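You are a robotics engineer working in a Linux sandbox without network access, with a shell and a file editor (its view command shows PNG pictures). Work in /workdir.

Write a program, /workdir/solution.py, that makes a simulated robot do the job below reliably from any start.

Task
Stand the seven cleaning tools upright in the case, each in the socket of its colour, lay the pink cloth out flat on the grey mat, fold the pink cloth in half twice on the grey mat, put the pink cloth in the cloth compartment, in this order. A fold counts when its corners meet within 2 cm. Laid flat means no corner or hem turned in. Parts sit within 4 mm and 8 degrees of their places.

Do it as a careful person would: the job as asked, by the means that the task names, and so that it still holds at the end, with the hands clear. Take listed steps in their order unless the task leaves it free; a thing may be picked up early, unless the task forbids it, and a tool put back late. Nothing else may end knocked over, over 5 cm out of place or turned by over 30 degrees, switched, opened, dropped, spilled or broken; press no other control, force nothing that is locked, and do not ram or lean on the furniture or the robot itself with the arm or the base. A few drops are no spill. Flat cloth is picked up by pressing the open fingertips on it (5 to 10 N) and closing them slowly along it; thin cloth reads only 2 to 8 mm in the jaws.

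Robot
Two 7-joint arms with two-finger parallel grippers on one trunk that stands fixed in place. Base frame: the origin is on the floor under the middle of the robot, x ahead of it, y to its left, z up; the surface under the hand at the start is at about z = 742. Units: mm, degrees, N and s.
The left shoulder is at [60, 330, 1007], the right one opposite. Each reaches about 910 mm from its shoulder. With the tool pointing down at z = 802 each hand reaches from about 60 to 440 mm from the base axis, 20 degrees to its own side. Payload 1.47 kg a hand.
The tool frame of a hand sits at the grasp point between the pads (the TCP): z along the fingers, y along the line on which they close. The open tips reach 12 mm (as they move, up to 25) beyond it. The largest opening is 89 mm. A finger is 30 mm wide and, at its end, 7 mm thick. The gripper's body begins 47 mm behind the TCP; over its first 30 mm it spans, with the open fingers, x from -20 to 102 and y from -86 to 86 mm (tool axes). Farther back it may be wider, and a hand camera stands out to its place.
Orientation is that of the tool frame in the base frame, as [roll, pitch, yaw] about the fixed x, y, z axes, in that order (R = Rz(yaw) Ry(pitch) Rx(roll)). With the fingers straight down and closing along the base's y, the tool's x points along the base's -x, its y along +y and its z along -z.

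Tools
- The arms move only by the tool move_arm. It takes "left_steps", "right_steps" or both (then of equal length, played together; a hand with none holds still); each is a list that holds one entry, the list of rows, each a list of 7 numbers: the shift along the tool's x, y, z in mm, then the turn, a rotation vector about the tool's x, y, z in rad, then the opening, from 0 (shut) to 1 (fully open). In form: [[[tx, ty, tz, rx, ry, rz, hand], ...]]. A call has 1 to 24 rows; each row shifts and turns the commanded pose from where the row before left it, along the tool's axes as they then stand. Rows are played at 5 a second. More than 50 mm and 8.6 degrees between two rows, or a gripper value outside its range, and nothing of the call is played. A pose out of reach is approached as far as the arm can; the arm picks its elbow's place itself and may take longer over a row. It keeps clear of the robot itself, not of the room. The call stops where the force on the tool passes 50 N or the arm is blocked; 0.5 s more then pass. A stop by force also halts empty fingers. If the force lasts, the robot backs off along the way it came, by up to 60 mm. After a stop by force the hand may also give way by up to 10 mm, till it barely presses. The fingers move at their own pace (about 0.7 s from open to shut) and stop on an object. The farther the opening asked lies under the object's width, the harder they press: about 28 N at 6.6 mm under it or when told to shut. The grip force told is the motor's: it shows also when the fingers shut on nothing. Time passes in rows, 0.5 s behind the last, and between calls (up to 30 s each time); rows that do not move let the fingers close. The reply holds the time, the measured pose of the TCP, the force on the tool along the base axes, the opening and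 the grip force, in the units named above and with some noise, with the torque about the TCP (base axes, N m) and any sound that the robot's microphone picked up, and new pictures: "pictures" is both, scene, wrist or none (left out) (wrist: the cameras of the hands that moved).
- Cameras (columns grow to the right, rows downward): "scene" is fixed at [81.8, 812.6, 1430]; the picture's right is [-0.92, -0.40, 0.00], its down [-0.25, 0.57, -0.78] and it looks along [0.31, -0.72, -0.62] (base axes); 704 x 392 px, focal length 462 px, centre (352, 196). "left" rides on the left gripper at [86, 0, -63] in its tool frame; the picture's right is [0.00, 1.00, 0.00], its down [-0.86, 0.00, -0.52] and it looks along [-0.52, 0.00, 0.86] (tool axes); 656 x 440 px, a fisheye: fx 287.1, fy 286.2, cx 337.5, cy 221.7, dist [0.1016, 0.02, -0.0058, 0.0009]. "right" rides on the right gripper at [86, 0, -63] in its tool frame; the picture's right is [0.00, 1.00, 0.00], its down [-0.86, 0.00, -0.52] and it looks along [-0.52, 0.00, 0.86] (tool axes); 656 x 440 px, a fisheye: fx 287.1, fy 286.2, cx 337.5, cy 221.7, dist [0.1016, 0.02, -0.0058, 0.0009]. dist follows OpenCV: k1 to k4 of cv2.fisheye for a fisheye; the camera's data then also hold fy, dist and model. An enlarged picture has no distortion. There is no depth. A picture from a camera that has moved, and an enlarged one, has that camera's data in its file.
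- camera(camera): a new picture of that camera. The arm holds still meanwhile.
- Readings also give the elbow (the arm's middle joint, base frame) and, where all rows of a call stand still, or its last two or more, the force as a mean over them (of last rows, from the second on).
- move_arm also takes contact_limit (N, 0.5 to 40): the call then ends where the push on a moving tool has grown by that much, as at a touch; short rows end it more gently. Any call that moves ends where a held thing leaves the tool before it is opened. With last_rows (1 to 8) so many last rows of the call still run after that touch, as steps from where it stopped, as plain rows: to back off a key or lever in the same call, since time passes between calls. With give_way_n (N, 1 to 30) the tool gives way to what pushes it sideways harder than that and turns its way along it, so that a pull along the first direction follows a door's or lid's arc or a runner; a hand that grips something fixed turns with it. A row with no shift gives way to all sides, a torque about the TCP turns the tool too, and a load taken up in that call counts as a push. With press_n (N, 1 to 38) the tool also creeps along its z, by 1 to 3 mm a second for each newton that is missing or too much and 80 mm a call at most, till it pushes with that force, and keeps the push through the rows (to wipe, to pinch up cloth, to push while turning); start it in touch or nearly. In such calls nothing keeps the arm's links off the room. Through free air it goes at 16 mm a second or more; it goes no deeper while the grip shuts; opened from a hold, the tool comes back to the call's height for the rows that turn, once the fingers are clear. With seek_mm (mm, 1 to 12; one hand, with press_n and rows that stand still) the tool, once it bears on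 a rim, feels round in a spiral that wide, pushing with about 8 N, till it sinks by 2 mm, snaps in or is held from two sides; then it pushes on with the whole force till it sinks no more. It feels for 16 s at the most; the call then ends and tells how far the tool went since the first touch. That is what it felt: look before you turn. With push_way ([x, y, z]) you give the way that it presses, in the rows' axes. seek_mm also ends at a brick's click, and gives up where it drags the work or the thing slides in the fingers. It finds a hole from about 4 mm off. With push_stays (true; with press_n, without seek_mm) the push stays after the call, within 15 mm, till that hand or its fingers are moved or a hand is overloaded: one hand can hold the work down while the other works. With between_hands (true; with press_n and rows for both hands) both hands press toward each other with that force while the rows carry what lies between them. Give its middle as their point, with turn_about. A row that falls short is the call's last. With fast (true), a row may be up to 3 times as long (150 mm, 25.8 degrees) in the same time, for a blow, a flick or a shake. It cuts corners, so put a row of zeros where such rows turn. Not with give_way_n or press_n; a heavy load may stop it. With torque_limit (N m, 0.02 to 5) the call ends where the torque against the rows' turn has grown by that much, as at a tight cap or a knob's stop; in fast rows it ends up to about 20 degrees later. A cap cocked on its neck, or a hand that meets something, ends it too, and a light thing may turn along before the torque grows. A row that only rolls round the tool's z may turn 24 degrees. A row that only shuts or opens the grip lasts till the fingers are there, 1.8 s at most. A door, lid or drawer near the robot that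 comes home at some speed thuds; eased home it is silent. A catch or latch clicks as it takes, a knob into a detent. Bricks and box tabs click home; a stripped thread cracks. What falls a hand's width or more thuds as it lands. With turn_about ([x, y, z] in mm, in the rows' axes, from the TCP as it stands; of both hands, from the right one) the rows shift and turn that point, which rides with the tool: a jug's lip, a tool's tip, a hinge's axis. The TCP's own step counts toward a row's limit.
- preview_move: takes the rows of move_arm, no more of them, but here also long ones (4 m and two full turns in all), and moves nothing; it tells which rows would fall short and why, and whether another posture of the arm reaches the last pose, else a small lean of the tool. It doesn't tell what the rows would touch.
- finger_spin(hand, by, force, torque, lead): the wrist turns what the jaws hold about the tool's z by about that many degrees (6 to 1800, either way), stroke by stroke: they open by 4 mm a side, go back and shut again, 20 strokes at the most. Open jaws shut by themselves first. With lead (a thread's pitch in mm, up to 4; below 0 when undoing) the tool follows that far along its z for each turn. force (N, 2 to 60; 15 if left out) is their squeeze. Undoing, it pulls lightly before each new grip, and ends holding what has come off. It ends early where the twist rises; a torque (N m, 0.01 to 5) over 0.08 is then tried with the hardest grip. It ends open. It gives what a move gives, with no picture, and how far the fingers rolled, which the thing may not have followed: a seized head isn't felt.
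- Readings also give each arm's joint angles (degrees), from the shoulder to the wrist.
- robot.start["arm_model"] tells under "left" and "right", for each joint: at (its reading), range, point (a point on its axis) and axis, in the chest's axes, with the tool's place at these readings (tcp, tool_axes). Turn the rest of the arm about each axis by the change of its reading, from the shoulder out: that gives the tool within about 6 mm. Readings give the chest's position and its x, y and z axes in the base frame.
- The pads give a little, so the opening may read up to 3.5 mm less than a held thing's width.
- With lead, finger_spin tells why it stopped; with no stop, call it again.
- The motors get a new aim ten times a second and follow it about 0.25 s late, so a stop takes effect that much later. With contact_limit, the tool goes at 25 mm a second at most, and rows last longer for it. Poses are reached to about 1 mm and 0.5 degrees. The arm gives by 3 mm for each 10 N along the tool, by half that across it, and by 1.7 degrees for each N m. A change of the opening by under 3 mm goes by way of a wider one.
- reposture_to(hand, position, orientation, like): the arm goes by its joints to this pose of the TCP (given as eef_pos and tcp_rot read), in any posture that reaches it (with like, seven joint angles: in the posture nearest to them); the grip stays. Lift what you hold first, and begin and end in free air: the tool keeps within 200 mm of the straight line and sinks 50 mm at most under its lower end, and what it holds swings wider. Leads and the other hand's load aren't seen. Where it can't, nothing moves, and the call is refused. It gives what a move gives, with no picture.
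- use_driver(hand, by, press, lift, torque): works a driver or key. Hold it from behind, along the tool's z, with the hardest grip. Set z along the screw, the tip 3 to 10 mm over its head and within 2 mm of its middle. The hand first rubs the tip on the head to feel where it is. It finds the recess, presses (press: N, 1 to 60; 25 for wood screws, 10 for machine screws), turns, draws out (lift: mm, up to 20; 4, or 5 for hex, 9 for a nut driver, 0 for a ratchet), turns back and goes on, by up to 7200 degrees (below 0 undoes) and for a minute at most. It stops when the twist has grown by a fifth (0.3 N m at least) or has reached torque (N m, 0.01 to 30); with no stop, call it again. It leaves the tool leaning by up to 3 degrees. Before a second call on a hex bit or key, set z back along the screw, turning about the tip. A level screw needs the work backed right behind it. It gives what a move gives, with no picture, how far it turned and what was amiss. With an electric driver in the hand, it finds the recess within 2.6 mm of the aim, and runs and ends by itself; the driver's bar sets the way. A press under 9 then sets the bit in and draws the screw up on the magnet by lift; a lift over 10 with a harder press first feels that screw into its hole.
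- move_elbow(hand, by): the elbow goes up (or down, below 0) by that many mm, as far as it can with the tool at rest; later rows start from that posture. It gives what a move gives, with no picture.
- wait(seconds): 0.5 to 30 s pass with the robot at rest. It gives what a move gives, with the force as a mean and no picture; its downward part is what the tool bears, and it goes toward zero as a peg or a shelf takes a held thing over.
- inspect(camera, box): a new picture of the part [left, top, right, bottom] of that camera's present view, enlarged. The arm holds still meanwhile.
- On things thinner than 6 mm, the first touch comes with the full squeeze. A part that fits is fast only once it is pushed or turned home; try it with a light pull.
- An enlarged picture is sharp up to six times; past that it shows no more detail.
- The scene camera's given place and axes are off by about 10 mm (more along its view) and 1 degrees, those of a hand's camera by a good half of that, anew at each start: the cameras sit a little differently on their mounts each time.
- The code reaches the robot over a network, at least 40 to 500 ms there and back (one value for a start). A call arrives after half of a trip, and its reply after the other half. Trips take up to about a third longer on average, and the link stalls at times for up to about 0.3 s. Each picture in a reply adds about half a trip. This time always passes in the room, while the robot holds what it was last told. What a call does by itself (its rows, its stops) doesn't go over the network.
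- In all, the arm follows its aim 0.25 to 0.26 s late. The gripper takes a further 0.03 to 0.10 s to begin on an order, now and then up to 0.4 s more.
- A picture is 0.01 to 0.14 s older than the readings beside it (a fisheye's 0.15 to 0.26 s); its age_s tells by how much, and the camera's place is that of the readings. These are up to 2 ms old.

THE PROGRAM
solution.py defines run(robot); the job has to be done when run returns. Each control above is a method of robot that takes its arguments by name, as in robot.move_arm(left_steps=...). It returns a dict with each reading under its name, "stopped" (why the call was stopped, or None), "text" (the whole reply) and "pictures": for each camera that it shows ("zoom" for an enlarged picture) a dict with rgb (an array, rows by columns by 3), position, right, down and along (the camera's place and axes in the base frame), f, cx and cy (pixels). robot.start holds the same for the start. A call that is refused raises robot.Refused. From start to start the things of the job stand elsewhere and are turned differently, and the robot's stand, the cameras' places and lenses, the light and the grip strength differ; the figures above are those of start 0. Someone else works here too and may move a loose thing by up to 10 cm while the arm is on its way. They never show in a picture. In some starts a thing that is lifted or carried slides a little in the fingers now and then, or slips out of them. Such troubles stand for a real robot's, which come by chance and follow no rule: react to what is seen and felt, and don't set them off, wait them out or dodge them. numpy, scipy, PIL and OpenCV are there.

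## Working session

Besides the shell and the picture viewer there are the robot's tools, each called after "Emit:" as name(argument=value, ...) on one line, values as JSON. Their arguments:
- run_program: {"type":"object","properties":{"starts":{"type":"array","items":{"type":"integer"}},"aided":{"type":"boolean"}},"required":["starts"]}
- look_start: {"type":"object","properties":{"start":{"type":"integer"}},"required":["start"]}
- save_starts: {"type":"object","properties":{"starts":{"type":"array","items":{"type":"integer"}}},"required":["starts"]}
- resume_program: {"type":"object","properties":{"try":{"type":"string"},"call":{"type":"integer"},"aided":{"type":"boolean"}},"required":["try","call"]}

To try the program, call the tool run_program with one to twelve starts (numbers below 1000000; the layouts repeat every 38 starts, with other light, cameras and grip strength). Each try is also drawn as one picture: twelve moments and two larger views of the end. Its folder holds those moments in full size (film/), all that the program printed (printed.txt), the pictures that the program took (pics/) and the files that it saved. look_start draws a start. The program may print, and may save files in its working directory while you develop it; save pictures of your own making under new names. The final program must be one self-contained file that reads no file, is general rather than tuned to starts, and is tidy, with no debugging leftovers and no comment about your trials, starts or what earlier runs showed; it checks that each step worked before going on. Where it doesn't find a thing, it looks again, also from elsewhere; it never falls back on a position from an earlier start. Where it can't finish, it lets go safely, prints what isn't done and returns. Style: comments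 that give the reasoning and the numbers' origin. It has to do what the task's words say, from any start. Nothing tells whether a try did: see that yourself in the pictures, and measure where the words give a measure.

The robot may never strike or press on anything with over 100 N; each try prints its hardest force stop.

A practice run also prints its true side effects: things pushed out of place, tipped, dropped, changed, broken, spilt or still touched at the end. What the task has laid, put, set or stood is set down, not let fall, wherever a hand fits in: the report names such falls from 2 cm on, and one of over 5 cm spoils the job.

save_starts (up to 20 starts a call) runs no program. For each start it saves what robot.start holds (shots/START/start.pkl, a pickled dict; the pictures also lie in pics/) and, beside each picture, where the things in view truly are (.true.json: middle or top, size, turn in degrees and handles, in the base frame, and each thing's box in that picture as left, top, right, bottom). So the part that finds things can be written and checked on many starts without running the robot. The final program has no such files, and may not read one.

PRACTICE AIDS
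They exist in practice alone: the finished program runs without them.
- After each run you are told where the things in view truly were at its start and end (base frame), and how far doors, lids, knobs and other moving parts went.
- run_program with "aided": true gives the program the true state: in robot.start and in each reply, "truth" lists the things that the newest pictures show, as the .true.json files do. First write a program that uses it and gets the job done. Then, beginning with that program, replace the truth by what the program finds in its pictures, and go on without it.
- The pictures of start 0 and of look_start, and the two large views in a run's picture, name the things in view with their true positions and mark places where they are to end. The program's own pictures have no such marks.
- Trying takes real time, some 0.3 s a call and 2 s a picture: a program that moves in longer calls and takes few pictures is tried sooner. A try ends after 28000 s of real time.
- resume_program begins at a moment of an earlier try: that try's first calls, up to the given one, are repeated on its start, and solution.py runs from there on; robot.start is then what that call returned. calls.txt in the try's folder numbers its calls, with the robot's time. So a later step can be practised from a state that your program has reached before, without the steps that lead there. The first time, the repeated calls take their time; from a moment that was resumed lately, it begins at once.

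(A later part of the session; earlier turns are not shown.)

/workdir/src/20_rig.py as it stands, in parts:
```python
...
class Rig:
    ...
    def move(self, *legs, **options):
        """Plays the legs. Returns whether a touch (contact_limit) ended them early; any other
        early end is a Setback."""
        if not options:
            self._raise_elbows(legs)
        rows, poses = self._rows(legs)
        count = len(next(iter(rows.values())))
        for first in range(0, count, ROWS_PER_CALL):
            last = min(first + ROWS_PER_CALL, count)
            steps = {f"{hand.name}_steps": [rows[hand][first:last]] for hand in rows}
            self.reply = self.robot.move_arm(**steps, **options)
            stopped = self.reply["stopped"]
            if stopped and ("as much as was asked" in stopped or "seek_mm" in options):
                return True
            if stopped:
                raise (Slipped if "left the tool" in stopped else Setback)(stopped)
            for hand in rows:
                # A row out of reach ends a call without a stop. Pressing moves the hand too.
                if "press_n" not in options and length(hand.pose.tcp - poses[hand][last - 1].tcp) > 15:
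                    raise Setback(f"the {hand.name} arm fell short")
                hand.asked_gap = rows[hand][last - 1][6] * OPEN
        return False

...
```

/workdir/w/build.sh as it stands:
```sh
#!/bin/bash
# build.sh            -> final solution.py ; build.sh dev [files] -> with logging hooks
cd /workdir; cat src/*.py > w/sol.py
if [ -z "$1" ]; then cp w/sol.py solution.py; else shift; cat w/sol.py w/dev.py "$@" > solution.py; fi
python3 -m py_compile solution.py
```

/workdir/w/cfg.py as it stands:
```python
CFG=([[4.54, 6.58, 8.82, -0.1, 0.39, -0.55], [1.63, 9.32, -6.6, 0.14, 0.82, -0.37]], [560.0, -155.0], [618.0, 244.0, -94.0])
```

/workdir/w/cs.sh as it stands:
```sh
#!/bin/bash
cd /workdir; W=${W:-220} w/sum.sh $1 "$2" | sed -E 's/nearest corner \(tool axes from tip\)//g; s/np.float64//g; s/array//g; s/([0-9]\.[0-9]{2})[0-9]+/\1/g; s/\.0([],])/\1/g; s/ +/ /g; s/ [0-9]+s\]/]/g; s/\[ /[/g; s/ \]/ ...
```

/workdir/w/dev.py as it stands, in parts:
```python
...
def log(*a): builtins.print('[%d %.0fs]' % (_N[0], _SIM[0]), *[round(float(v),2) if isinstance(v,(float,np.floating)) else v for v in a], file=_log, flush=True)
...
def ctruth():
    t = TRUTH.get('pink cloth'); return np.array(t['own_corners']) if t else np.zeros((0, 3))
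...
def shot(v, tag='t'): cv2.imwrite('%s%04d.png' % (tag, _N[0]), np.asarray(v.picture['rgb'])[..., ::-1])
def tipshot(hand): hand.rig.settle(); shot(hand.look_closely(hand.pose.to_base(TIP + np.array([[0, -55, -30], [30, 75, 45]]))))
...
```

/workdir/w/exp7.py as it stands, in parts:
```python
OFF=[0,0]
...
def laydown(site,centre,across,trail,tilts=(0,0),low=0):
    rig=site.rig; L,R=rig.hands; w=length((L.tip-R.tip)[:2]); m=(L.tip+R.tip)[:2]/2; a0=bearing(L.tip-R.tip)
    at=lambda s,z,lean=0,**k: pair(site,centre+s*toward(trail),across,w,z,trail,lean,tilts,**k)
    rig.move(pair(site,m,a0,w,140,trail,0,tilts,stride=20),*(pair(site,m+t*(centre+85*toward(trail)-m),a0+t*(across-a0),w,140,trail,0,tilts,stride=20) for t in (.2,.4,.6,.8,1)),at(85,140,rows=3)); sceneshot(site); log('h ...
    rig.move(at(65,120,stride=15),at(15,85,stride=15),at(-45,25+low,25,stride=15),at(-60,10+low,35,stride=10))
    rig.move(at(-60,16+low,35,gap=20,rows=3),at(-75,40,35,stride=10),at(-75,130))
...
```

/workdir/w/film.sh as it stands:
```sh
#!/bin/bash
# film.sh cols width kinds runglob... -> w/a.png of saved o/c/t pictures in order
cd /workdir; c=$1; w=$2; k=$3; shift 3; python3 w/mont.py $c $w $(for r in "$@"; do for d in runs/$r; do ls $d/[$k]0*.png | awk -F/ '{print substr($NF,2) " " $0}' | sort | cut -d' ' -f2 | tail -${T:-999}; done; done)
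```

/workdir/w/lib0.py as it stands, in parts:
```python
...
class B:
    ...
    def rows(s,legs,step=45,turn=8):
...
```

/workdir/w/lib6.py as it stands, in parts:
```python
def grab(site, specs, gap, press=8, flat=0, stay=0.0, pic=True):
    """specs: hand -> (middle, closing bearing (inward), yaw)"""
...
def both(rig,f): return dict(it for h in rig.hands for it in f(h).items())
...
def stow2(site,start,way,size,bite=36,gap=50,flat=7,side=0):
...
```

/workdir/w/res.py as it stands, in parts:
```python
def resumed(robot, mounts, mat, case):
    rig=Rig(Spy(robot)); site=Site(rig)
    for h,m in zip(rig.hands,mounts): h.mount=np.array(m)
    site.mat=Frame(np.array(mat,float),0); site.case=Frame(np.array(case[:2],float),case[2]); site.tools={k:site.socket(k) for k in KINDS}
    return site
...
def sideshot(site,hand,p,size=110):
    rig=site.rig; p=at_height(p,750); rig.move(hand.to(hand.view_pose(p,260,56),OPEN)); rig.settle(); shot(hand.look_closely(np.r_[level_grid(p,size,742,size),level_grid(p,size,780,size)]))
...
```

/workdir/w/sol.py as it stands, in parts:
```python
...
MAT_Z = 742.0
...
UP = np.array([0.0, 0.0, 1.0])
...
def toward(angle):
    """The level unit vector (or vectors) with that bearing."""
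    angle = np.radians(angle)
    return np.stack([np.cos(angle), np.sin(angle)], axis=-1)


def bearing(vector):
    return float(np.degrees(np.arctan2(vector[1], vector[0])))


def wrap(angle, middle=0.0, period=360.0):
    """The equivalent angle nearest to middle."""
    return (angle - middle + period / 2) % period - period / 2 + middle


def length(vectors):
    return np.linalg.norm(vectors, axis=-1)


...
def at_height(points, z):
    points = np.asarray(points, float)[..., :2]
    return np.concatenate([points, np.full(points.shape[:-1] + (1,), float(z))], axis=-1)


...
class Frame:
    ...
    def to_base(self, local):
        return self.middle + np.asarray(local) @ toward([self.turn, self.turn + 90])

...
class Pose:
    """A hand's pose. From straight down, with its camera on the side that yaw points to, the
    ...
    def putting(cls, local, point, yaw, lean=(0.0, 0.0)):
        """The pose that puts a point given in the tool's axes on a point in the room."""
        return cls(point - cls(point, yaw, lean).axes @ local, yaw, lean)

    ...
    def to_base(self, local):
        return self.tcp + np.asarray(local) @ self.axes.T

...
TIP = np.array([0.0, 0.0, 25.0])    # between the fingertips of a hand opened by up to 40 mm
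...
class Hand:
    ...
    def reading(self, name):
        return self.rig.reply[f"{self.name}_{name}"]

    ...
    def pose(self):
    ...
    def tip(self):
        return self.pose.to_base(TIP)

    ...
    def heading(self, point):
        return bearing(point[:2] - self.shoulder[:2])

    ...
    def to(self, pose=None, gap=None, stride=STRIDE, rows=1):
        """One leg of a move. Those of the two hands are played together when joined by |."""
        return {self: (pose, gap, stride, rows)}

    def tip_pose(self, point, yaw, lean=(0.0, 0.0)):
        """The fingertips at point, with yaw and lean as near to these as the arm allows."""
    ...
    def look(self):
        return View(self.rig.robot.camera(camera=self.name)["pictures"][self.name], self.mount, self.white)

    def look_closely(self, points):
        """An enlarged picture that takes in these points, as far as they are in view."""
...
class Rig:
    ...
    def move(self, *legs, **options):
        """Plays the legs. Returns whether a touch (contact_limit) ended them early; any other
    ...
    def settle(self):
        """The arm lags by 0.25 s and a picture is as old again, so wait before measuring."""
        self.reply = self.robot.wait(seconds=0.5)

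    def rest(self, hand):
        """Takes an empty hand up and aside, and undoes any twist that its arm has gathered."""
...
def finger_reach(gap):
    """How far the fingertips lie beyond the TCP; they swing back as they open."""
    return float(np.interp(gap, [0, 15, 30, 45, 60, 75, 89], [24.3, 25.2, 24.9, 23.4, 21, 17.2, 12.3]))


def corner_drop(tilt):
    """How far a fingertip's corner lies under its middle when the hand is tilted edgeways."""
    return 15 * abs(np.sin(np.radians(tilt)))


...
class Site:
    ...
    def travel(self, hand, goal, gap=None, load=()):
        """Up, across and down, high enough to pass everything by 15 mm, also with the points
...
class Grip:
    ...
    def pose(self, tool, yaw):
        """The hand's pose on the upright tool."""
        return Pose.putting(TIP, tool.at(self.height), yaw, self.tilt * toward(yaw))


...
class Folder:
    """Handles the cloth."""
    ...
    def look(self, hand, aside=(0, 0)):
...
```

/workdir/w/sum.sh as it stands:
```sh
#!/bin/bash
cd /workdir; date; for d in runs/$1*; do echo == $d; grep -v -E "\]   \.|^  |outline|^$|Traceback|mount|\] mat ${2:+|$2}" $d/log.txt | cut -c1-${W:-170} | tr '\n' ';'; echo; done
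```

View /workdir/w/a.png

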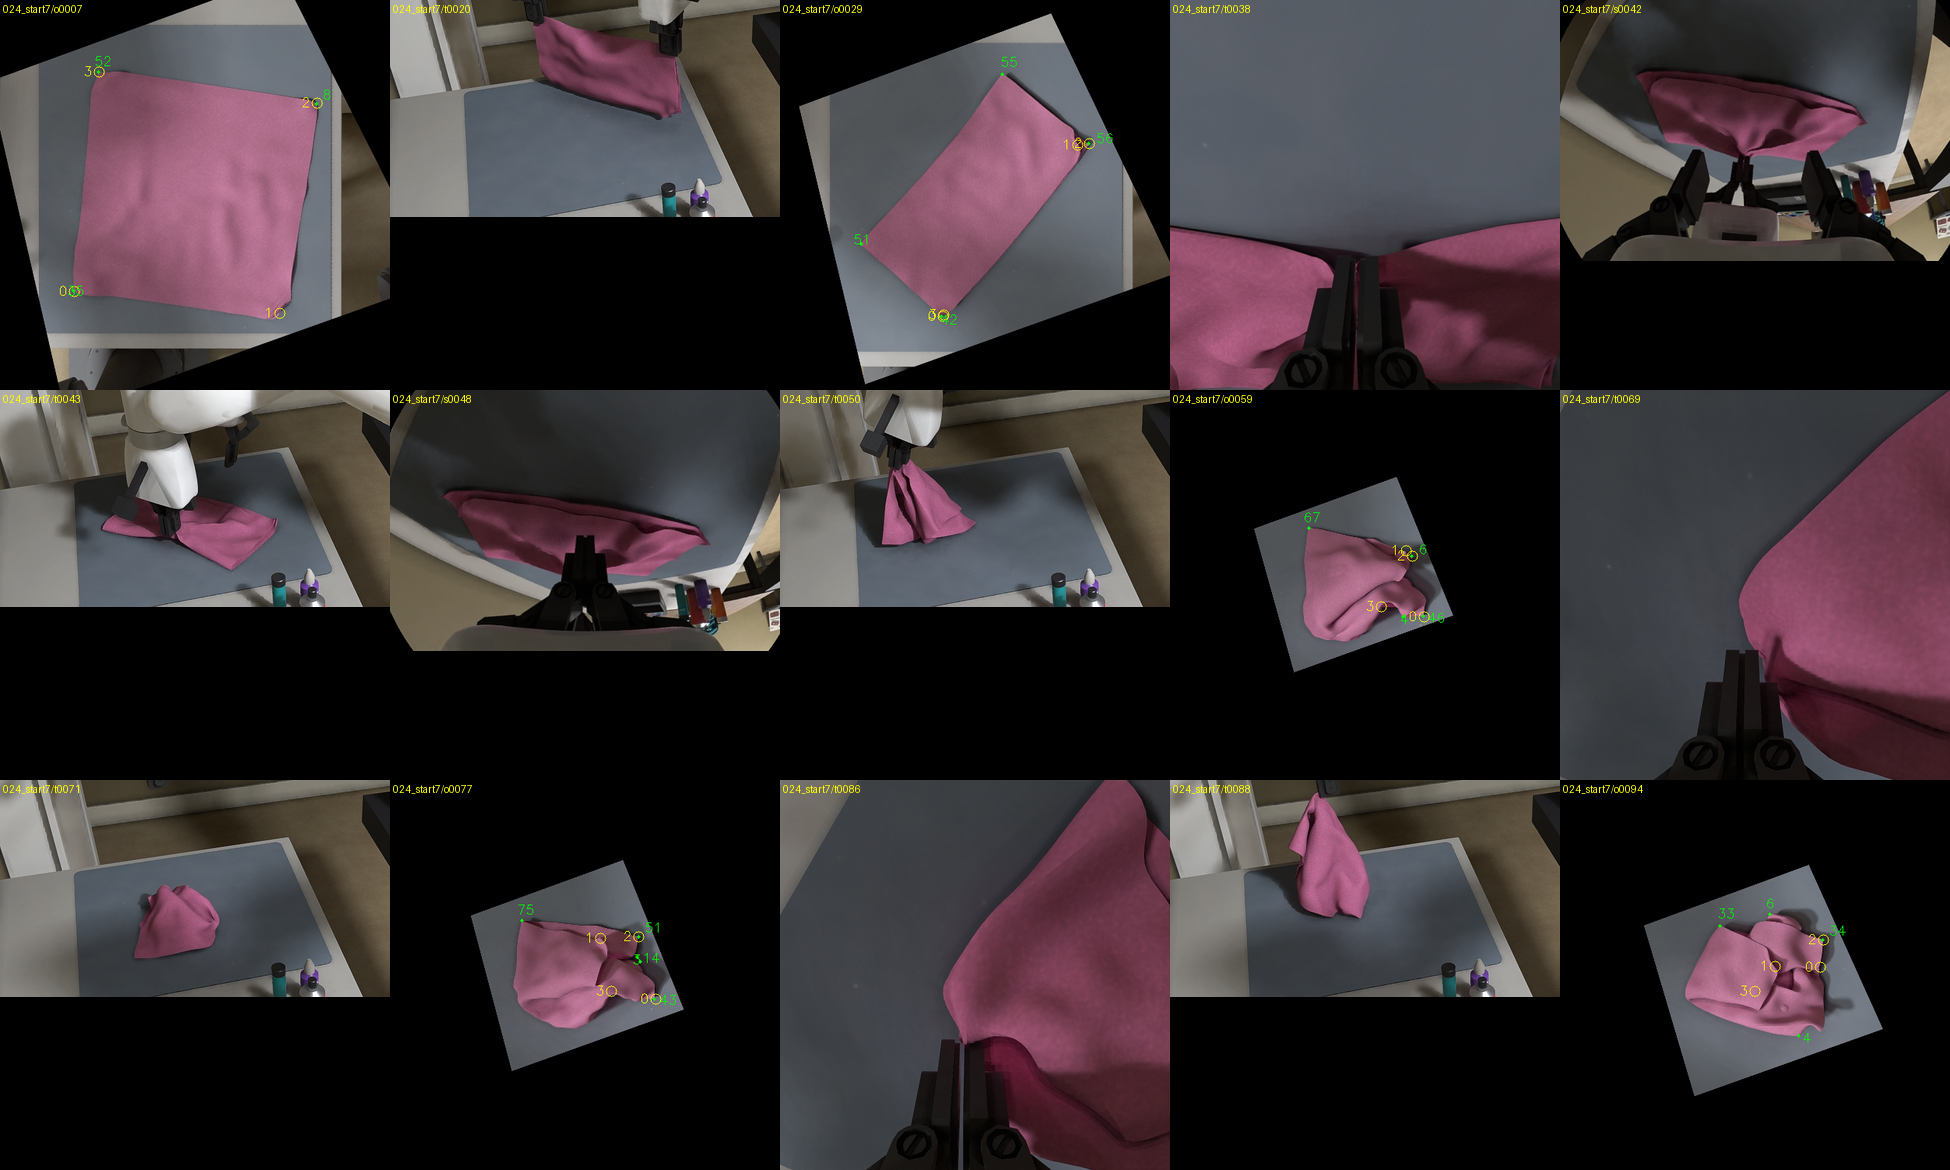

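```bash
cd /workdir
sed -n '1,3p;160,172p' runs/021_start7/calls.txt | cut -c1-150
cat > w/exp8.py <<'E'
def probe(site,specs):
    rig=site.rig; P={h:Pose.putting(TIP,at_height(p,MAT_Z),-45*h.side) for h,p in specs.items()}
    rig.move(both(rig,lambda h:h.to(P[h]+60*UP,10)),both(rig,lambda h:h.to(P[h]+8*UP,stride=20)))
    out=[]
    for n in (2,8,25):
        rig.move(both(rig,lambda h:h.to(rows=9)),press_n=n); out.append([(round(h.tip[2]-742,1),h.reading('force')[2]) for h in rig.hands])
    log('probe',out); rig.move(both(rig,lambda h:h.to(P[h]+60*UP)))
def attempt(site,specs,press,rows=8):
    """hand -> (edge point, inward, along?, bite, gap, flat, tilt, stay)"""
    rig=site.rig; P={}; S=specs
    for h,(p,u,along,bite,gap,flat,tilt,stay) in S.items():
        c=u+90*along; yaw=wrap(c+90,h.heading(p)+20*h.side,180)
        P[h]=Pose.putting(np.array([0,0,finger_reach(gap)]),at_height(p+(bite if along else bite-gap/2)*toward(u),MAT_Z+corner_drop(tilt)+abs(np.sin(np.radians(flat)))*(gap/2+7)),yaw,(flat+tilt)*toward(u))
    legs=lambda rise=None,on=0,gap=None,**k: both(rig,lambda h:h.to(None if rise is None else P[h]+at_height(on*S[h][7]*S[h][4]/2*toward(S[h][1]),rise),S[h][4] if gap=='g' else gap,**k))
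    P0=dict(P)
    rig.move(legs(60,gap='g')); rig.move(legs(15,stride=20)); rig.move(legs(5,stride=10)); rig.move(legs(rows=6),press_n=press)
    P={h:h.pose for h in P}
    rig.move(legs(0.01,1,gap=0,rows=rows),legs(rows=2),press_n=press); z=[round(h.tip[2]-742,1) for h in rig.hands]
    P={h:h.pose for h in P}
    rig.move(legs(10,stride=5),legs(32,stride=15)); rig.settle()
    for h in rig.hands:
        shot(h.look_closely(h.pose.to_base(TIP + np.array([[0, -55, -30], [85, 75, 35]])))); log('T',h.name[0],S[h][2:],press,'g',h.gap,h.reading('grasp_force'),z[h.side<0])
    rig.move(legs(3,stride=12)); rig.move(legs(gap=8,rows=2),legs(0,-1,gap='g',rows=5),press_n=3); P=P0; rig.move(legs(60,stride=25))
def run(robot):
    site=resumed(robot,*CFG); rig=site.rig; f=Folder(site); L,R=rig.hands
    try:
        q=f.look(R).quad
        probe(site,{L:q[2]+[60,-30],R:q[1]+[60,30]}); probe(site,{L:q[2]+[-60,-30],R:q[1]+[-60,30]})
        for press,a,b in ((10,(50,62,0,0,0),(50,62,0,0,1)),(25,(50,62,0,0,1),(50,62,0,0,0))):
            attempt(site,{L:(q[2:].mean(0),-90,0,*a),R:(q[:2].mean(0),90,0,*b)},press)
        for press,a,b in ((10,(0,45,0,0,0),(0,45,0,15,0)),(25,(0,45,0,15,0),(5,80,0,0,0))):
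            attempt(site,{L:(q[2]+[0,-45],180,1,*a),R:(q[1]+[0,45],180,1,*b)},press)
        rig.rest(L); f.look(R)
    except Exception:
        log(traceback.format_exc()); rig.robot.wait(seconds=1); rig.robot.camera(camera='scene')
E
w/build.sh dev w/cfg.py w/res.py w/lib6.py w/exp8.py
```

```text
1 3.6 s reposture_to
2 7.7 s reposture_to
3 9.9 s move_arm
160 342.5 s inspect
161 345.8 s move_arm
162 347.1 s move_arm
163 351.1 s move_arm
164 355.2 s move_arm
165 356.6 s wait
166 357.0 s camera
167 357.9 s inspect
168 359.4 s move_arm
169 361.7 s move_arm
170 363.0 s move_arm
171 364.3 s move_arm
172 366.0 s move_arm
```

Emit:
resume_program(try="021_start7", call=165, aided=true)

```text
start 7: the program ran to its end; ended at 383 s after 15 calls; force stops 0; side effects: none; picture: runs/025_start7/film.png
truly, at the start (base frame, mm): black kit case middle [618.0, 244.0, 755.0], turned -94.0 degrees; blue screen spray middle [405.0, 447.0, 788.0], turned 42.0 degrees; red air duster middle [441.0, 161.0, 792.0], turned -107.0 degrees; purple dropper bottle middle [427.0, 94.0, 779.0], turned -81.0 degrees; yellow keyboard brush middle [385.0, 283.0, 783.0], turned -88.0 degrees; green gel pot middle [462.0, 235.0, 768.0], turned 141.0 degrees; orange swab tube middle [383.0, 205.0, 782.0], turned 174.0 degrees; teal lens pen middle [472.0, 94.0, 778.0], turned 41.0 degrees; pink cloth middle [587.0, -113.0, 760.0], its own corners [[494.0, -69.0, 757.0], [564.0, -99.0, 743.0], [570.0, -166.0, 765.0], [652.0, -12.0, 743.0]], 32% lying open; grey mat top [560.0, -155.0, 742.0], turned -90.0 degrees; cloth compartment top [615.0, 189.0, 746.0], turned -94.0 degrees
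truly, at the end (base frame, mm): black kit case middle [618.0, 244.0, 755.0], turned -94.0 degrees; blue screen spray middle [405.0, 447.0, 788.0], turned 42.0 degrees; red air duster middle [441.0, 161.0, 792.0], turned -107.0 degrees; purple dropper bottle middle [427.0, 94.0, 779.0], turned -81.0 degrees; yellow keyboard brush middle [385.0, 283.0, 783.0], turned -88.0 degrees; green gel pot middle [462.0, 235.0, 768.0], turned 141.0 degrees; orange swab tube middle [383.0, 205.0, 782.0], turned 174.0 degrees; teal lens pen middle [472.0, 94.0, 778.0], turned 41.0 degrees; pink cloth middle [527.0, -157.0, 744.0], its own corners [[588.0, -20.0, 743.0], [575.0, -278.0, 743.0], [585.0, -291.0, 743.0], [590.0, -23.0, 744.0]], 50% lying open; grey mat top [560.0, -155.0, 742.0], turned -90.0 degrees; cloth compartment top [615.0, 189.0, 746.0], turned -94.0 degrees; light switch rocker middle [886.0, -330.0, 1143.0], turned to 7.0 degrees (shut -7.0, open 7.0)
truly, parts that move: light switch rocker turns from -7 (shut) to 7 (open) degrees: 7 at the start, 7 to 7 on the way, 7 at the end
```

```bash
cd /workdir; W=260 w/cs.sh 025; w/film.sh 5 390 ots '025*'
```

```text
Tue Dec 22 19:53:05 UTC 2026
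== runs/025_start7
[12] probe [[((0.3),2.8),((1.0),0.4)],[((0.3),8.3),((0.1),8.2)],[((0.2),25.3),((0.1),23.7)]];<run_path>.Setback: the L arm fell short;
```

View /workdir/w/a.png

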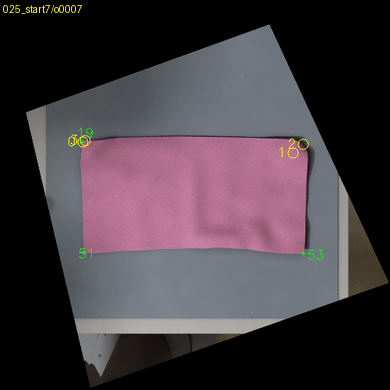

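```bash
cd /workdir && grep "^\[\(9\|1[0-3]\) .*e_arm" runs/025_start7/log.txt | sed 's/J\[[^]]*\]//g' | cut -c1-320
```

```text
[9 370s]   . e_arm 17  4r L [653.6 -47.1 771.5] F[-0.6  0.   0.2] g9.6/0  R [ 652.7 -268.5  777. ] F[ 0.3  0.6 -0.1] g10.2/0   
[10 373s]   . e_arm 9 {'press_n': 2} 2r L [653.8 -47.5 767.3] F[-0.5  1.   2.8] g9.6/0  R [ 652.9 -268.   768. ] F[0.3 0.4 0.4] g10.2/0   
[11 376s]   . e_arm 9 {'press_n': 8} 2r L [653.8 -47.5 767.3] F[-2.7  2.3  8.3] g9.6/0  R [ 653.3 -267.7  767.1] F[-3.9 -0.2  8.2] g10.2/0   
[12 378s]   . e_arm 9 {'press_n': 25} 2r L [653.8 -47.5 767.2] F[-12.7   8.4  25.3] g9.6/0  R [ 653.6 -267.9  767.1] F[-10.7  -2.7  23.7] g10.3/1   
[13 381s]   . e_arm 2  1r L [654.5 -47.  807.4] F[-0.5 -0.4  0. ] g9.6/0  R [ 651.3 -268.7  811.8] F[ 0.2  0.5 -0.1] g10.1/0   
```

```bash
cd /workdir && python3 - <<'E'
s=open('src/20_rig.py').read()
s=s.replace("""        count = len(next(iter(rows.values())))
""","""        count = len(next(iter(rows.values())))
        # Rows go on from the commanded pose, which a loaded arm misses by up to 1 mm per N.
        leeway = {hand: 15 + length(np.array(hand.reading("force"))) for hand in rows}
""").replace("poses[hand][last - 1].tcp) > 15:","poses[hand][last - 1].tcp) > leeway[hand]:")
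open('src/20_rig.py','w').write(s)
E
w/build.sh dev w/cfg.py w/res.py w/lib6.py w/exp8.py
```

```text
(no output)
```

Emit:
resume_program(try="021_start7", call=165, aided=true)

```text
start 7: the program ran to its end; ended at 445 s after 49 calls; force stops 0; side effects: kit cloth is still touched; picture: runs/026_start7/film.png
truly, at the start (base frame, mm): black kit case middle [618.0, 244.0, 755.0], turned -94.0 degrees; blue screen spray middle [405.0, 447.0, 788.0], turned 42.0 degrees; red air duster middle [441.0, 161.0, 792.0], turned -107.0 degrees; purple dropper bottle middle [427.0, 94.0, 779.0], turned -81.0 degrees; yellow keyboard brush middle [385.0, 283.0, 783.0], turned -88.0 degrees; green gel pot middle [462.0, 235.0, 768.0], turned 141.0 degrees; orange swab tube middle [383.0, 205.0, 782.0], turned 174.0 degrees; teal lens pen middle [472.0, 94.0, 778.0], turned 41.0 degrees; pink cloth middle [587.0, -113.0, 760.0], its own corners [[494.0, -69.0, 757.0], [564.0, -99.0, 743.0], [570.0, -166.0, 765.0], [652.0, -12.0, 743.0]], 32% lying open; grey mat top [560.0, -155.0, 742.0], turned -90.0 degrees; cloth compartment top [615.0, 189.0, 746.0], turned -94.0 degrees
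truly, at the end (base frame, mm): black kit case middle [618.0, 244.0, 755.0], turned -94.0 degrees; blue screen spray middle [405.0, 447.0, 788.0], turned 42.0 degrees; red air duster middle [441.0, 161.0, 792.0], turned -107.0 degrees; purple dropper bottle middle [427.0, 94.0, 779.0], turned -81.0 degrees; yellow keyboard brush middle [385.0, 283.0, 783.0], turned -88.0 degrees; green gel pot middle [462.0, 235.0, 768.0], turned 141.0 degrees; orange swab tube middle [383.0, 205.0, 782.0], turned 174.0 degrees; teal lens pen middle [472.0, 94.0, 778.0], turned 41.0 degrees; pink cloth middle [529.0, -163.0, 747.0], its own corners [[578.0, -38.0, 743.0], [565.0, -278.0, 743.0], [573.0, -290.0, 743.0], [586.0, -57.0, 747.0]], 45% lying open; grey mat top [560.0, -155.0, 742.0], turned -90.0 degrees; cloth compartment top [615.0, 189.0, 746.0], turned -94.0 degrees
truly, parts that move: light switch rocker turns from -7 (shut) to 7 (open) degrees: 7 at the start, 7 to 7 on the way, 7 at the end
```

```bash
cd /workdir && W=260 w/cs.sh 026; w/film.sh 5 390 ots '026*'
```

```text
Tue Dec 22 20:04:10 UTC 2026
== runs/026_start7
[12] probe [[((0.1),2.7),((0.8),0.0)],[((0.1),7.4),((0.1),8.3)],[((0.0),25.3),((0.0),25.1)]];[17] probe [[((2.7),2.0),((2.8),1.8)],[((2.3),7.6),((2.4),8.7)],[((1.9),25.8),((1.9),24.7)]];[26] T l (0,50,62,0,0,0) 10 g 3.4 22.3 1.5;[27] T r (0,50,62,0,0,1) 10 g 3.3 21.7 1.6;[38] T l (0,50,62,0,0,1) 25 g 11.0 19.5 0.3;[39] T r (0,50,62,0,0,0) 25 g 3.0 22.3 1.4;<run_path>.Slipped: stopped in row 3 (R hand): the held thing L the tool; the commanded pose is now the measured one;
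```

View /workdir/w/a.png

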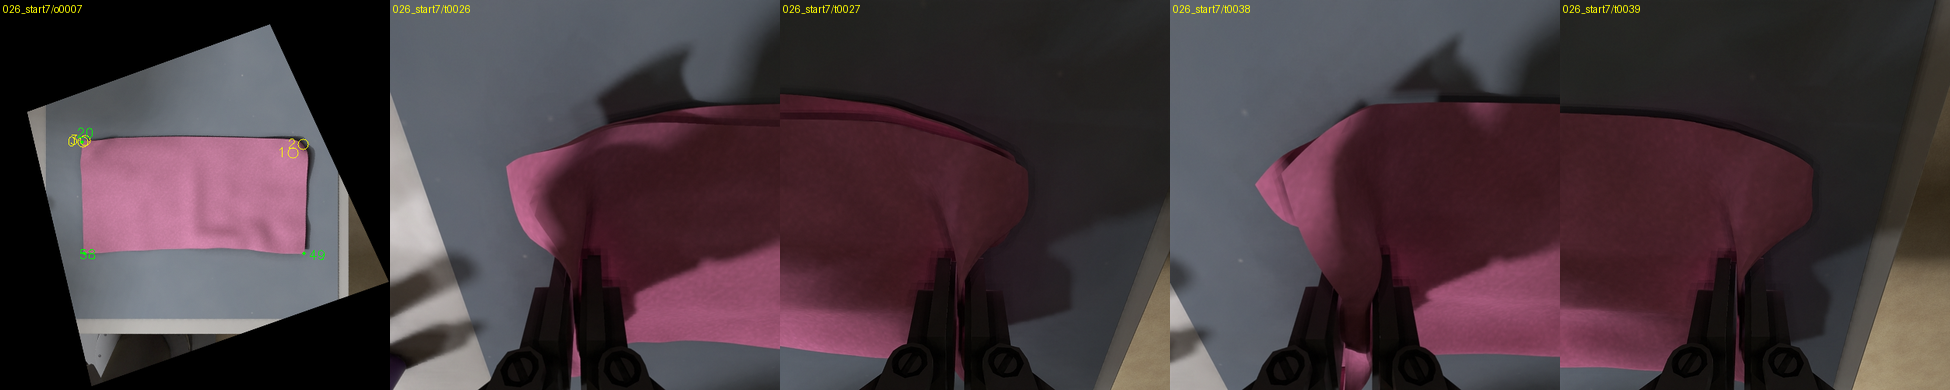

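```bash
cd /workdir
cat > w/exp9.py <<'E'
def spread_of(): C=ctruth(); return round(max(length(a-b) for a in C for b in C),1), C.tolist()
def flip2(site,q,short=47,lean=30):
    rig=site.rig; h=rig.right; l,r=q[2:].mean(0),q[:2].mean(0); u=bearing(l-r); d=toward(u)
    grab(site,{h:(r+(50-31)*d,u,u-90)},62,10,0,0.8)
    start=h.tip[:2]; end=l-short*d; R=length(end-start)/2
    def leg(a,up=0,on=0,ln=None,**k):
        share=(1-np.cos(np.radians(a)))/2
        return h.to(h.tip_pose(at_height(start+share*(end-start)+on*d,MAT_Z+12+(0.93*R-12)*np.sin(np.radians(a))**1.2+up),u-90,-(lean*max(0,a-60)/120 if ln is None else ln)*d),**k)
    rig.move(*(leg(a,stride=22) for a in (35,55,75,90,110,130,145,160,180))); tipshot(h); log('held',spread_of(),h.tip)
    rig.move(leg(180,3,gap=20,rows=3)); tipshot(h); log('opened',spread_of())
    rig.move(leg(180,0,15,15,stride=8),leg(180,-3,35,0,stride=8),leg(180,-3,55,0,stride=8),leg(180,40,60,0,stride=20)); tipshot(h); log('ironed',spread_of()); rig.move(leg(180,120,60,0))
def run(robot):
    site=resumed(robot,*CFG); rig=site.rig; f=Folder(site); L,R=rig.hands
    try:
        flip2(site,f.look(R).quad)
        o=f.look(R); q=o.quad; rig.rest(R); sideshot(site,L,o.middle,80); rig.move(L.to(L.pose+100*UP))
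        a,b=q[:2].mean(0),q[2:].mean(0); stow2(site,a,bearing(b-a),length(b-a),48,62,0)
    except Exception:
        log(traceback.format_exc()); rig.robot.wait(seconds=1); rig.robot.camera(camera='scene')
E
w/build.sh dev w/cfg.py w/res.py w/lib6.py w/exp9.py
```

```text
(no output)
```

Emit:
resume_program(try="021_start7", call=165, aided=true)

```text
start 7: the program ran to its end; ended at 451 s after 55 calls; force stops 0; side effects: none; picture: runs/027_start7/film.png
truly, at the start (base frame, mm): black kit case middle [618.0, 244.0, 755.0], turned -94.0 degrees; blue screen spray middle [405.0, 447.0, 788.0], turned 42.0 degrees; red air duster middle [441.0, 161.0, 792.0], turned -107.0 degrees; purple dropper bottle middle [427.0, 94.0, 779.0], turned -81.0 degrees; yellow keyboard brush middle [385.0, 283.0, 783.0], turned -88.0 degrees; green gel pot middle [462.0, 235.0, 768.0], turned 141.0 degrees; orange swab tube middle [383.0, 205.0, 782.0], turned 174.0 degrees; teal lens pen middle [472.0, 94.0, 778.0], turned 41.0 degrees; pink cloth middle [587.0, -113.0, 760.0], its own corners [[494.0, -69.0, 757.0], [564.0, -99.0, 743.0], [570.0, -166.0, 765.0], [652.0, -12.0, 743.0]], 32% lying open; grey mat top [560.0, -155.0, 742.0], turned -90.0 degrees; cloth compartment top [615.0, 189.0, 746.0], turned -94.0 degrees
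truly, at the end (base frame, mm): black kit case middle [618.0, 244.0, 755.0], turned -94.0 degrees; blue screen spray middle [405.0, 447.0, 788.0], turned 42.0 degrees; red air duster middle [441.0, 161.0, 792.0], turned -107.0 degrees; purple dropper bottle middle [427.0, 94.0, 779.0], turned -81.0 degrees; yellow keyboard brush middle [385.0, 283.0, 783.0], turned -88.0 degrees; green gel pot middle [462.0, 235.0, 768.0], turned 141.0 degrees; orange swab tube middle [383.0, 205.0, 782.0], turned 174.0 degrees; teal lens pen middle [472.0, 94.0, 778.0], turned 41.0 degrees; pink cloth middle [616.0, 179.0, 751.0], its own corners [[694.0, 237.0, 747.0], [663.0, 205.0, 766.0], [672.0, 233.0, 761.0], [689.0, 244.0, 747.0]], 28% lying open; grey mat top [560.0, -155.0, 742.0], turned -90.0 degrees; cloth compartment top [615.0, 189.0, 746.0], turned -94.0 degrees
truly, parts that move: light switch rocker turns from -7 (shut) to 7 (open) degrees: 7 at the start, 7 to 7 on the way, 7 at the end
```

```bash
cd /workdir && W=260 w/cs.sh 027; w/film.sh 5 390 ots '027*'
```

```text
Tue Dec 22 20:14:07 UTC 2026
== runs/027_start7
[16] P r g 3.1 drift [0.1 24.4];[19] held ((70.6),[[588,-20,743],[568,-86,758],[577,-81,773],[588,-26,746]]) [525.1 -67.2 756.6];[22] opened ((57.6),[[588,-20,743],[574,-70,768],[584,-56,781],[588,-26,746]]);[25] ironed ((42.0),[[588,-20,743],[569,-51,764],[580,-25,764],[589,-25,744]]);[45] P l g 7.0 drift [-2.1 20.2];[48] hang [([59.4,30.1,116.6]),([49.4,-23.3,59.6]),([59.3,-20.9,90.6]),([62.7,22.2,108.6])];[55] STOWED [[694,237,747],[663,205,766],[672,233,761],[689,244,747]] 774.0;
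```

View /workdir/w/a.png

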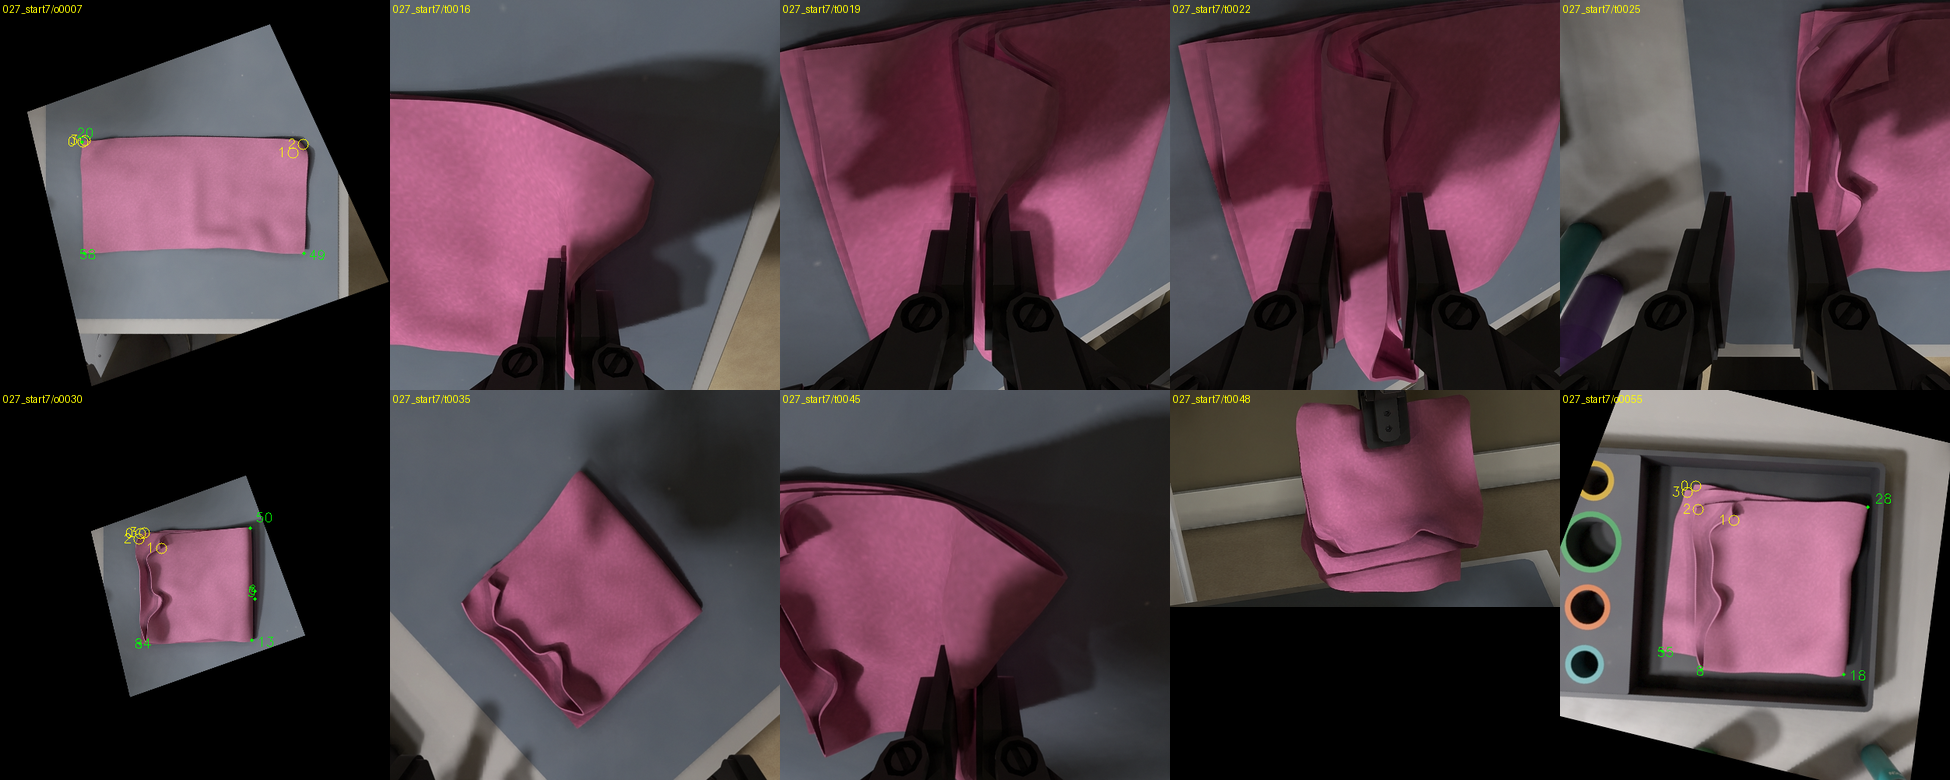

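```bash
cd /workdir
cat > w/exp10.py <<'E'
def corner_pose(h,p,inward,tilt,gap,yaw):
    """outer corner of the fingertips on p"""
    s=np.sign(np.cos(np.radians(yaw-inward)))
    return Pose.putting(np.array([-15*s,0,finger_reach(gap)]),at_height(p,MAT_Z),yaw,tilt*toward(inward))
def pair_pinch(site,P,gap,press):
    rig=site.rig
    legs=lambda rise=None,**k: both(rig,lambda h:h.to(None if rise is None else P[h]+rise*UP,**k))
    for h in P: site.travel(h,P[h]+40*UP,gap)
    rig.move(legs(15,stride=20)); rig.move(legs(5,stride=10)); rig.move(legs(rows=6),press_n=press)
    rig.move(legs(gap=0,rows=8),legs(rows=2),press_n=press); log('drift',[h.pose.tcp-P[h].tcp for h in P])
    rig.move(legs(10,stride=5)); rig.move(legs(30,stride=15)); rig.settle()
    for h in P: shot(h.look_closely(h.pose.to_base(TIP + np.array([[0, -65, -30], [45, 85, 55]]))))
    log('PAIR',press,[(h.gap,h.reading('grasp_force')) for h in P])
    return legs
def run(robot):
    site=resumed(robot,*CFG); rig=site.rig; f=Folder(site); L,R=rig.hands; M=site.mat.middle
    try:
        q=f.look(R).quad; mids=(q+np.roll(q,-1,0))/2; i=np.argmax(mids@toward(50)); a,b=mids[i],mids[i-2]; across=bearing(a-b); d=toward(across)
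        if SWEEP:
            p=corner_pose(R,b+10*d,across,0,40,across-180); site.travel(R,p+30*UP,40); rig.move(R.to(p+5*UP,stride=15)); rig.move(R.to(rows=4),press_n=4)
            rig.move(R.to(R.pose+at_height(SWEEP*d,0),stride=3),R.to(rows=1),press_n=4); rig.move(R.to(R.pose+30*UP,stride=10)); rig.settle(); shot(R.look(),'s'); log('swept',ctruth().tolist())
        P={L:corner_pose(L,a-5*d,across+180,TILT,40,across),R:corner_pose(R,b+4*d,across,TILT,40,across-180)}
        pair_pinch(site,P,40,PRESSN)
        OFF[:]=0,-180; laydown(site,M,60,-30,(TILT,TILT),3); rig.rest(L)
        o=f.look(R); log('TWICE',spread_of())
    except Exception:
        log(traceback.format_exc()); rig.robot.wait(seconds=1); rig.robot.camera(camera='scene')
E
echo "SWEEP,TILT,PRESSN=15,12,8" > w/p.py; w/build.sh dev w/cfg.py w/p.py w/res.py w/lib6.py w/exp7.py w/exp10.py; sed -n 158,164p runs/024_start7/calls.txt | tr '\n' ';'
```

```text
158 349.0 s move_arm;159 350.7 s move_elbow;160 354.3 s move_arm;161 355.7 s wait;162 356.1 s camera;163 356.9 s inspect;164 358.3 s move_arm;
```

Emit:
resume_program(try="024_start7", call=161, aided=true)

```text
start 7: the program ran to its end; ended at 432 s after 39 calls; force stops 0; side effects: none; picture: runs/028_start7/film.png
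truly, at the start (base frame, mm): black kit case middle [618.0, 244.0, 755.0], turned -94.0 degrees; blue screen spray middle [405.0, 447.0, 788.0], turned 42.0 degrees; red air duster middle [441.0, 161.0, 792.0], turned -107.0 degrees; purple dropper bottle middle [427.0, 94.0, 779.0], turned -81.0 degrees; yellow keyboard brush middle [385.0, 283.0, 783.0], turned -88.0 degrees; green gel pot middle [462.0, 235.0, 768.0], turned 141.0 degrees; orange swab tube middle [383.0, 205.0, 782.0], turned 174.0 degrees; teal lens pen middle [472.0, 94.0, 778.0], turned 41.0 degrees; pink cloth middle [587.0, -113.0, 760.0], its own corners [[494.0, -69.0, 757.0], [564.0, -99.0, 743.0], [570.0, -166.0, 765.0], [652.0, -12.0, 743.0]], 32% lying open; grey mat top [560.0, -155.0, 742.0], turned -90.0 degrees; cloth compartment top [615.0, 189.0, 746.0], turned -94.0 degrees
truly, at the end (base frame, mm): black kit case middle [618.0, 244.0, 755.0], turned -94.0 degrees; blue screen spray middle [405.0, 447.0, 788.0], turned 42.0 degrees; red air duster middle [441.0, 161.0, 792.0], turned -107.0 degrees; purple dropper bottle middle [427.0, 94.0, 779.0], turned -81.0 degrees; yellow keyboard brush middle [385.0, 283.0, 783.0], turned -88.0 degrees; green gel pot middle [462.0, 235.0, 768.0], turned 141.0 degrees; orange swab tube middle [383.0, 205.0, 782.0], turned 174.0 degrees; teal lens pen middle [472.0, 94.0, 778.0], turned 41.0 degrees; pink cloth middle [555.0, -148.0, 749.0], its own corners [[559.0, -223.0, 743.0], [576.0, -211.0, 767.0], [585.0, -227.0, 765.0], [587.0, -231.0, 743.0]], 26% lying open; grey mat top [560.0, -155.0, 742.0], turned -90.0 degrees; cloth compartment top [615.0, 189.0, 746.0], turned -94.0 degrees; teal t-shirt middle [388.0, 836.0,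 784.0], its own corners (two of the hem, then the upper outer ends) [[295.0, 828.0, 744.0], [399.0, 855.0, 742.0], [308.0, 708.0, 752.0], [320.0, 896.0, 741.0]], the middle of its top edge [499.0, 804.0, 744.0], 12% lying open; light switch rocker middle [886.0, -330.0, 1143.0], turned to 7.0 degrees (shut -7.0, open 7.0)
truly, parts that move: light switch rocker turns from -7 (shut) to 7 (open) degrees: 7 at the start, 7 to 7 on the way, 7 at the end
```

```bash
cd /workdir && W=260 w/cs.sh 028; w/film.sh 6 330 ots '028*'
```

```text
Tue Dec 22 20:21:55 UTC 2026
== runs/028_start7
[15] swept [[424,-116,761],[621,-270,761],[625,-290,751],[424,-117,758]];[23] drift [([0.5,-3.2,2.4]),([3.9,1.7,2.1])];[28] PAIR 8 [(4.1,22.4),(3.2,2.3)];[31] hang [[593,-235,762],[649,-243,774],[630,-244,757],[590,-231,753]];[39] TWICE ((34.3),[[559,-223,743],[576,-211,767],[585,-227,765],[587,-231,743]]);
```

View /workdir/w/a.png

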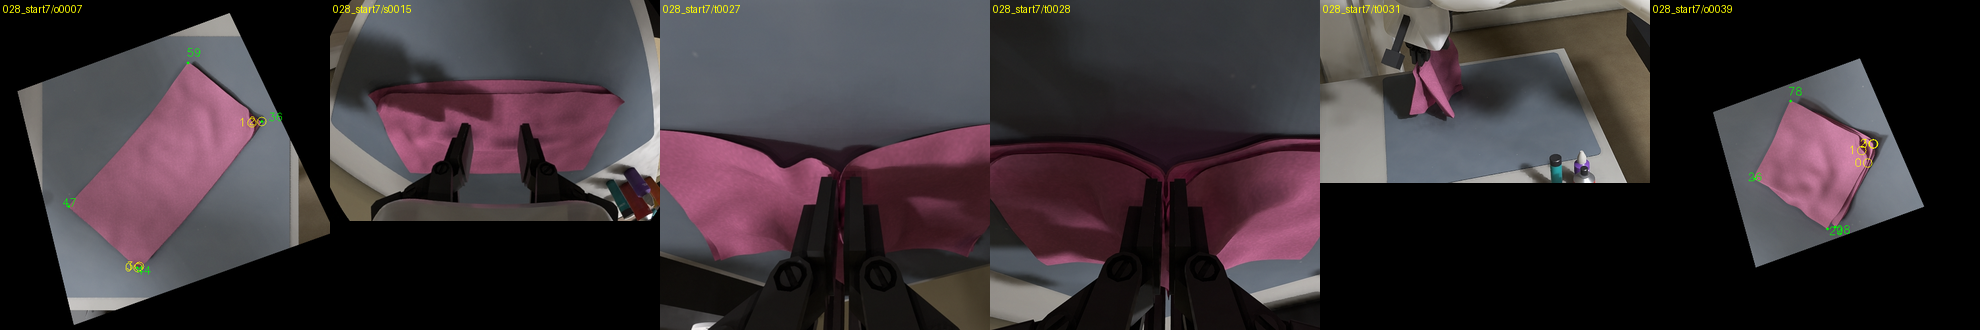

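```bash
cd /workdir
echo "SWEEP,TILT,PRESSN=0,20,10" > w/p.py; sed -i 's/b+4\*d,across,TILT/b+2*d,across,TILT/' w/exp10.py; w/build.sh dev w/cfg.py w/p.py w/res.py w/lib6.py w/exp7.py w/exp10.py; grep -h "outline" runs/028*/log.txt | cut -c1-170
```

```text
[7 361s] outline area 0.53 open 0.51 top 761.0 truth [[419, -115, 759], [622, -274, 761], [625, -291, 750], [419, -116, 754]]
[39 430s] outline area 0.27 open 0.26 top 768.0 truth [[559, -223, 743], [576, -211, 767], [585, -227, 765], [587, -231, 743]]
```

Emit:
resume_program(try="024_start7", call=161, aided=true)

```text
start 7: the program ran to its end; ended at 417 s after 32 calls; force stops 0; side effects: none; picture: runs/029_start7/film.png
truly, at the start (base frame, mm): black kit case middle [618.0, 244.0, 755.0], turned -94.0 degrees; blue screen spray middle [405.0, 447.0, 788.0], turned 42.0 degrees; red air duster middle [441.0, 161.0, 792.0], turned -107.0 degrees; purple dropper bottle middle [427.0, 94.0, 779.0], turned -81.0 degrees; yellow keyboard brush middle [385.0, 283.0, 783.0], turned -88.0 degrees; green gel pot middle [462.0, 235.0, 768.0], turned 141.0 degrees; orange swab tube middle [383.0, 205.0, 782.0], turned 174.0 degrees; teal lens pen middle [472.0, 94.0, 778.0], turned 41.0 degrees; pink cloth middle [587.0, -113.0, 760.0], its own corners [[494.0, -69.0, 757.0], [564.0, -99.0, 743.0], [570.0, -166.0, 765.0], [652.0, -12.0, 743.0]], 32% lying open; grey mat top [560.0, -155.0, 742.0], turned -90.0 degrees; cloth compartment top [615.0, 189.0, 746.0], turned -94.0 degrees
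truly, at the end (base frame, mm): black kit case middle [618.0, 244.0, 755.0], turned -94.0 degrees; blue screen spray middle [405.0, 447.0, 788.0], turned 42.0 degrees; red air duster middle [441.0, 161.0, 792.0], turned -107.0 degrees; purple dropper bottle middle [427.0, 94.0, 779.0], turned -81.0 degrees; yellow keyboard brush middle [385.0, 283.0, 783.0], turned -88.0 degrees; green gel pot middle [462.0, 235.0, 768.0], turned 141.0 degrees; orange swab tube middle [383.0, 205.0, 782.0], turned 174.0 degrees; teal lens pen middle [472.0, 94.0, 778.0], turned 41.0 degrees; pink cloth middle [572.0, -140.0, 755.0], its own corners [[566.0, -238.0, 743.0], [588.0, -226.0, 760.0], [601.0, -193.0, 764.0], [576.0, -121.0, 745.0]], 28% lying open; grey mat top [560.0, -155.0, 742.0], turned -90.0 degrees; cloth compartment top [615.0, 189.0, 746.0], turned -94.0 degrees; teal t-shirt middle [388.0, 836.0, 784.0], its own corners (two of the hem, then the upper outer ends) [[295.0, 828.0, 744.0], [399.0, 855.0, 742.0], [308.0, 708.0, 752.0], [320.0, 896.0, 741.0]], the middle of its top edge [499.0, 804.0, 744.0], 12% lying open; light switch rocker middle [886.0, -330.0, 1143.0], turned to 7.0 degrees (shut -7.0, open 7.0)
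truly, parts that move: light switch rocker turns from -7 (shut) to 7 (open) degrees: 7 at the start, 7 to 7 on the way, 7 at the end
```

```bash
cd /workdir && W=260 w/cs.sh 029; python3 w/mont.py 4 480 runs/028_start7/{s0015,t0031,o0039}.png $(ls runs/029_start7/t*.png) $(ls runs/029_start7/o*.png | tail -1)
```

```text
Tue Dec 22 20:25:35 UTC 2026
== runs/029_start7
[15] drift [([1.3,-5.8,1.4]),([3.4,1.5,2.6])];[20] PAIR 10 [(2.6,21.8),(10.7,21.8)];[23] hang [[599,-250,770],[631,-245,767],[634,-206,752],[581,-122,755]];[32] TWICE ((117.4),[[566,-238,743],[588,-226,760],[601,-193,764],[576,-121,745]]);
```

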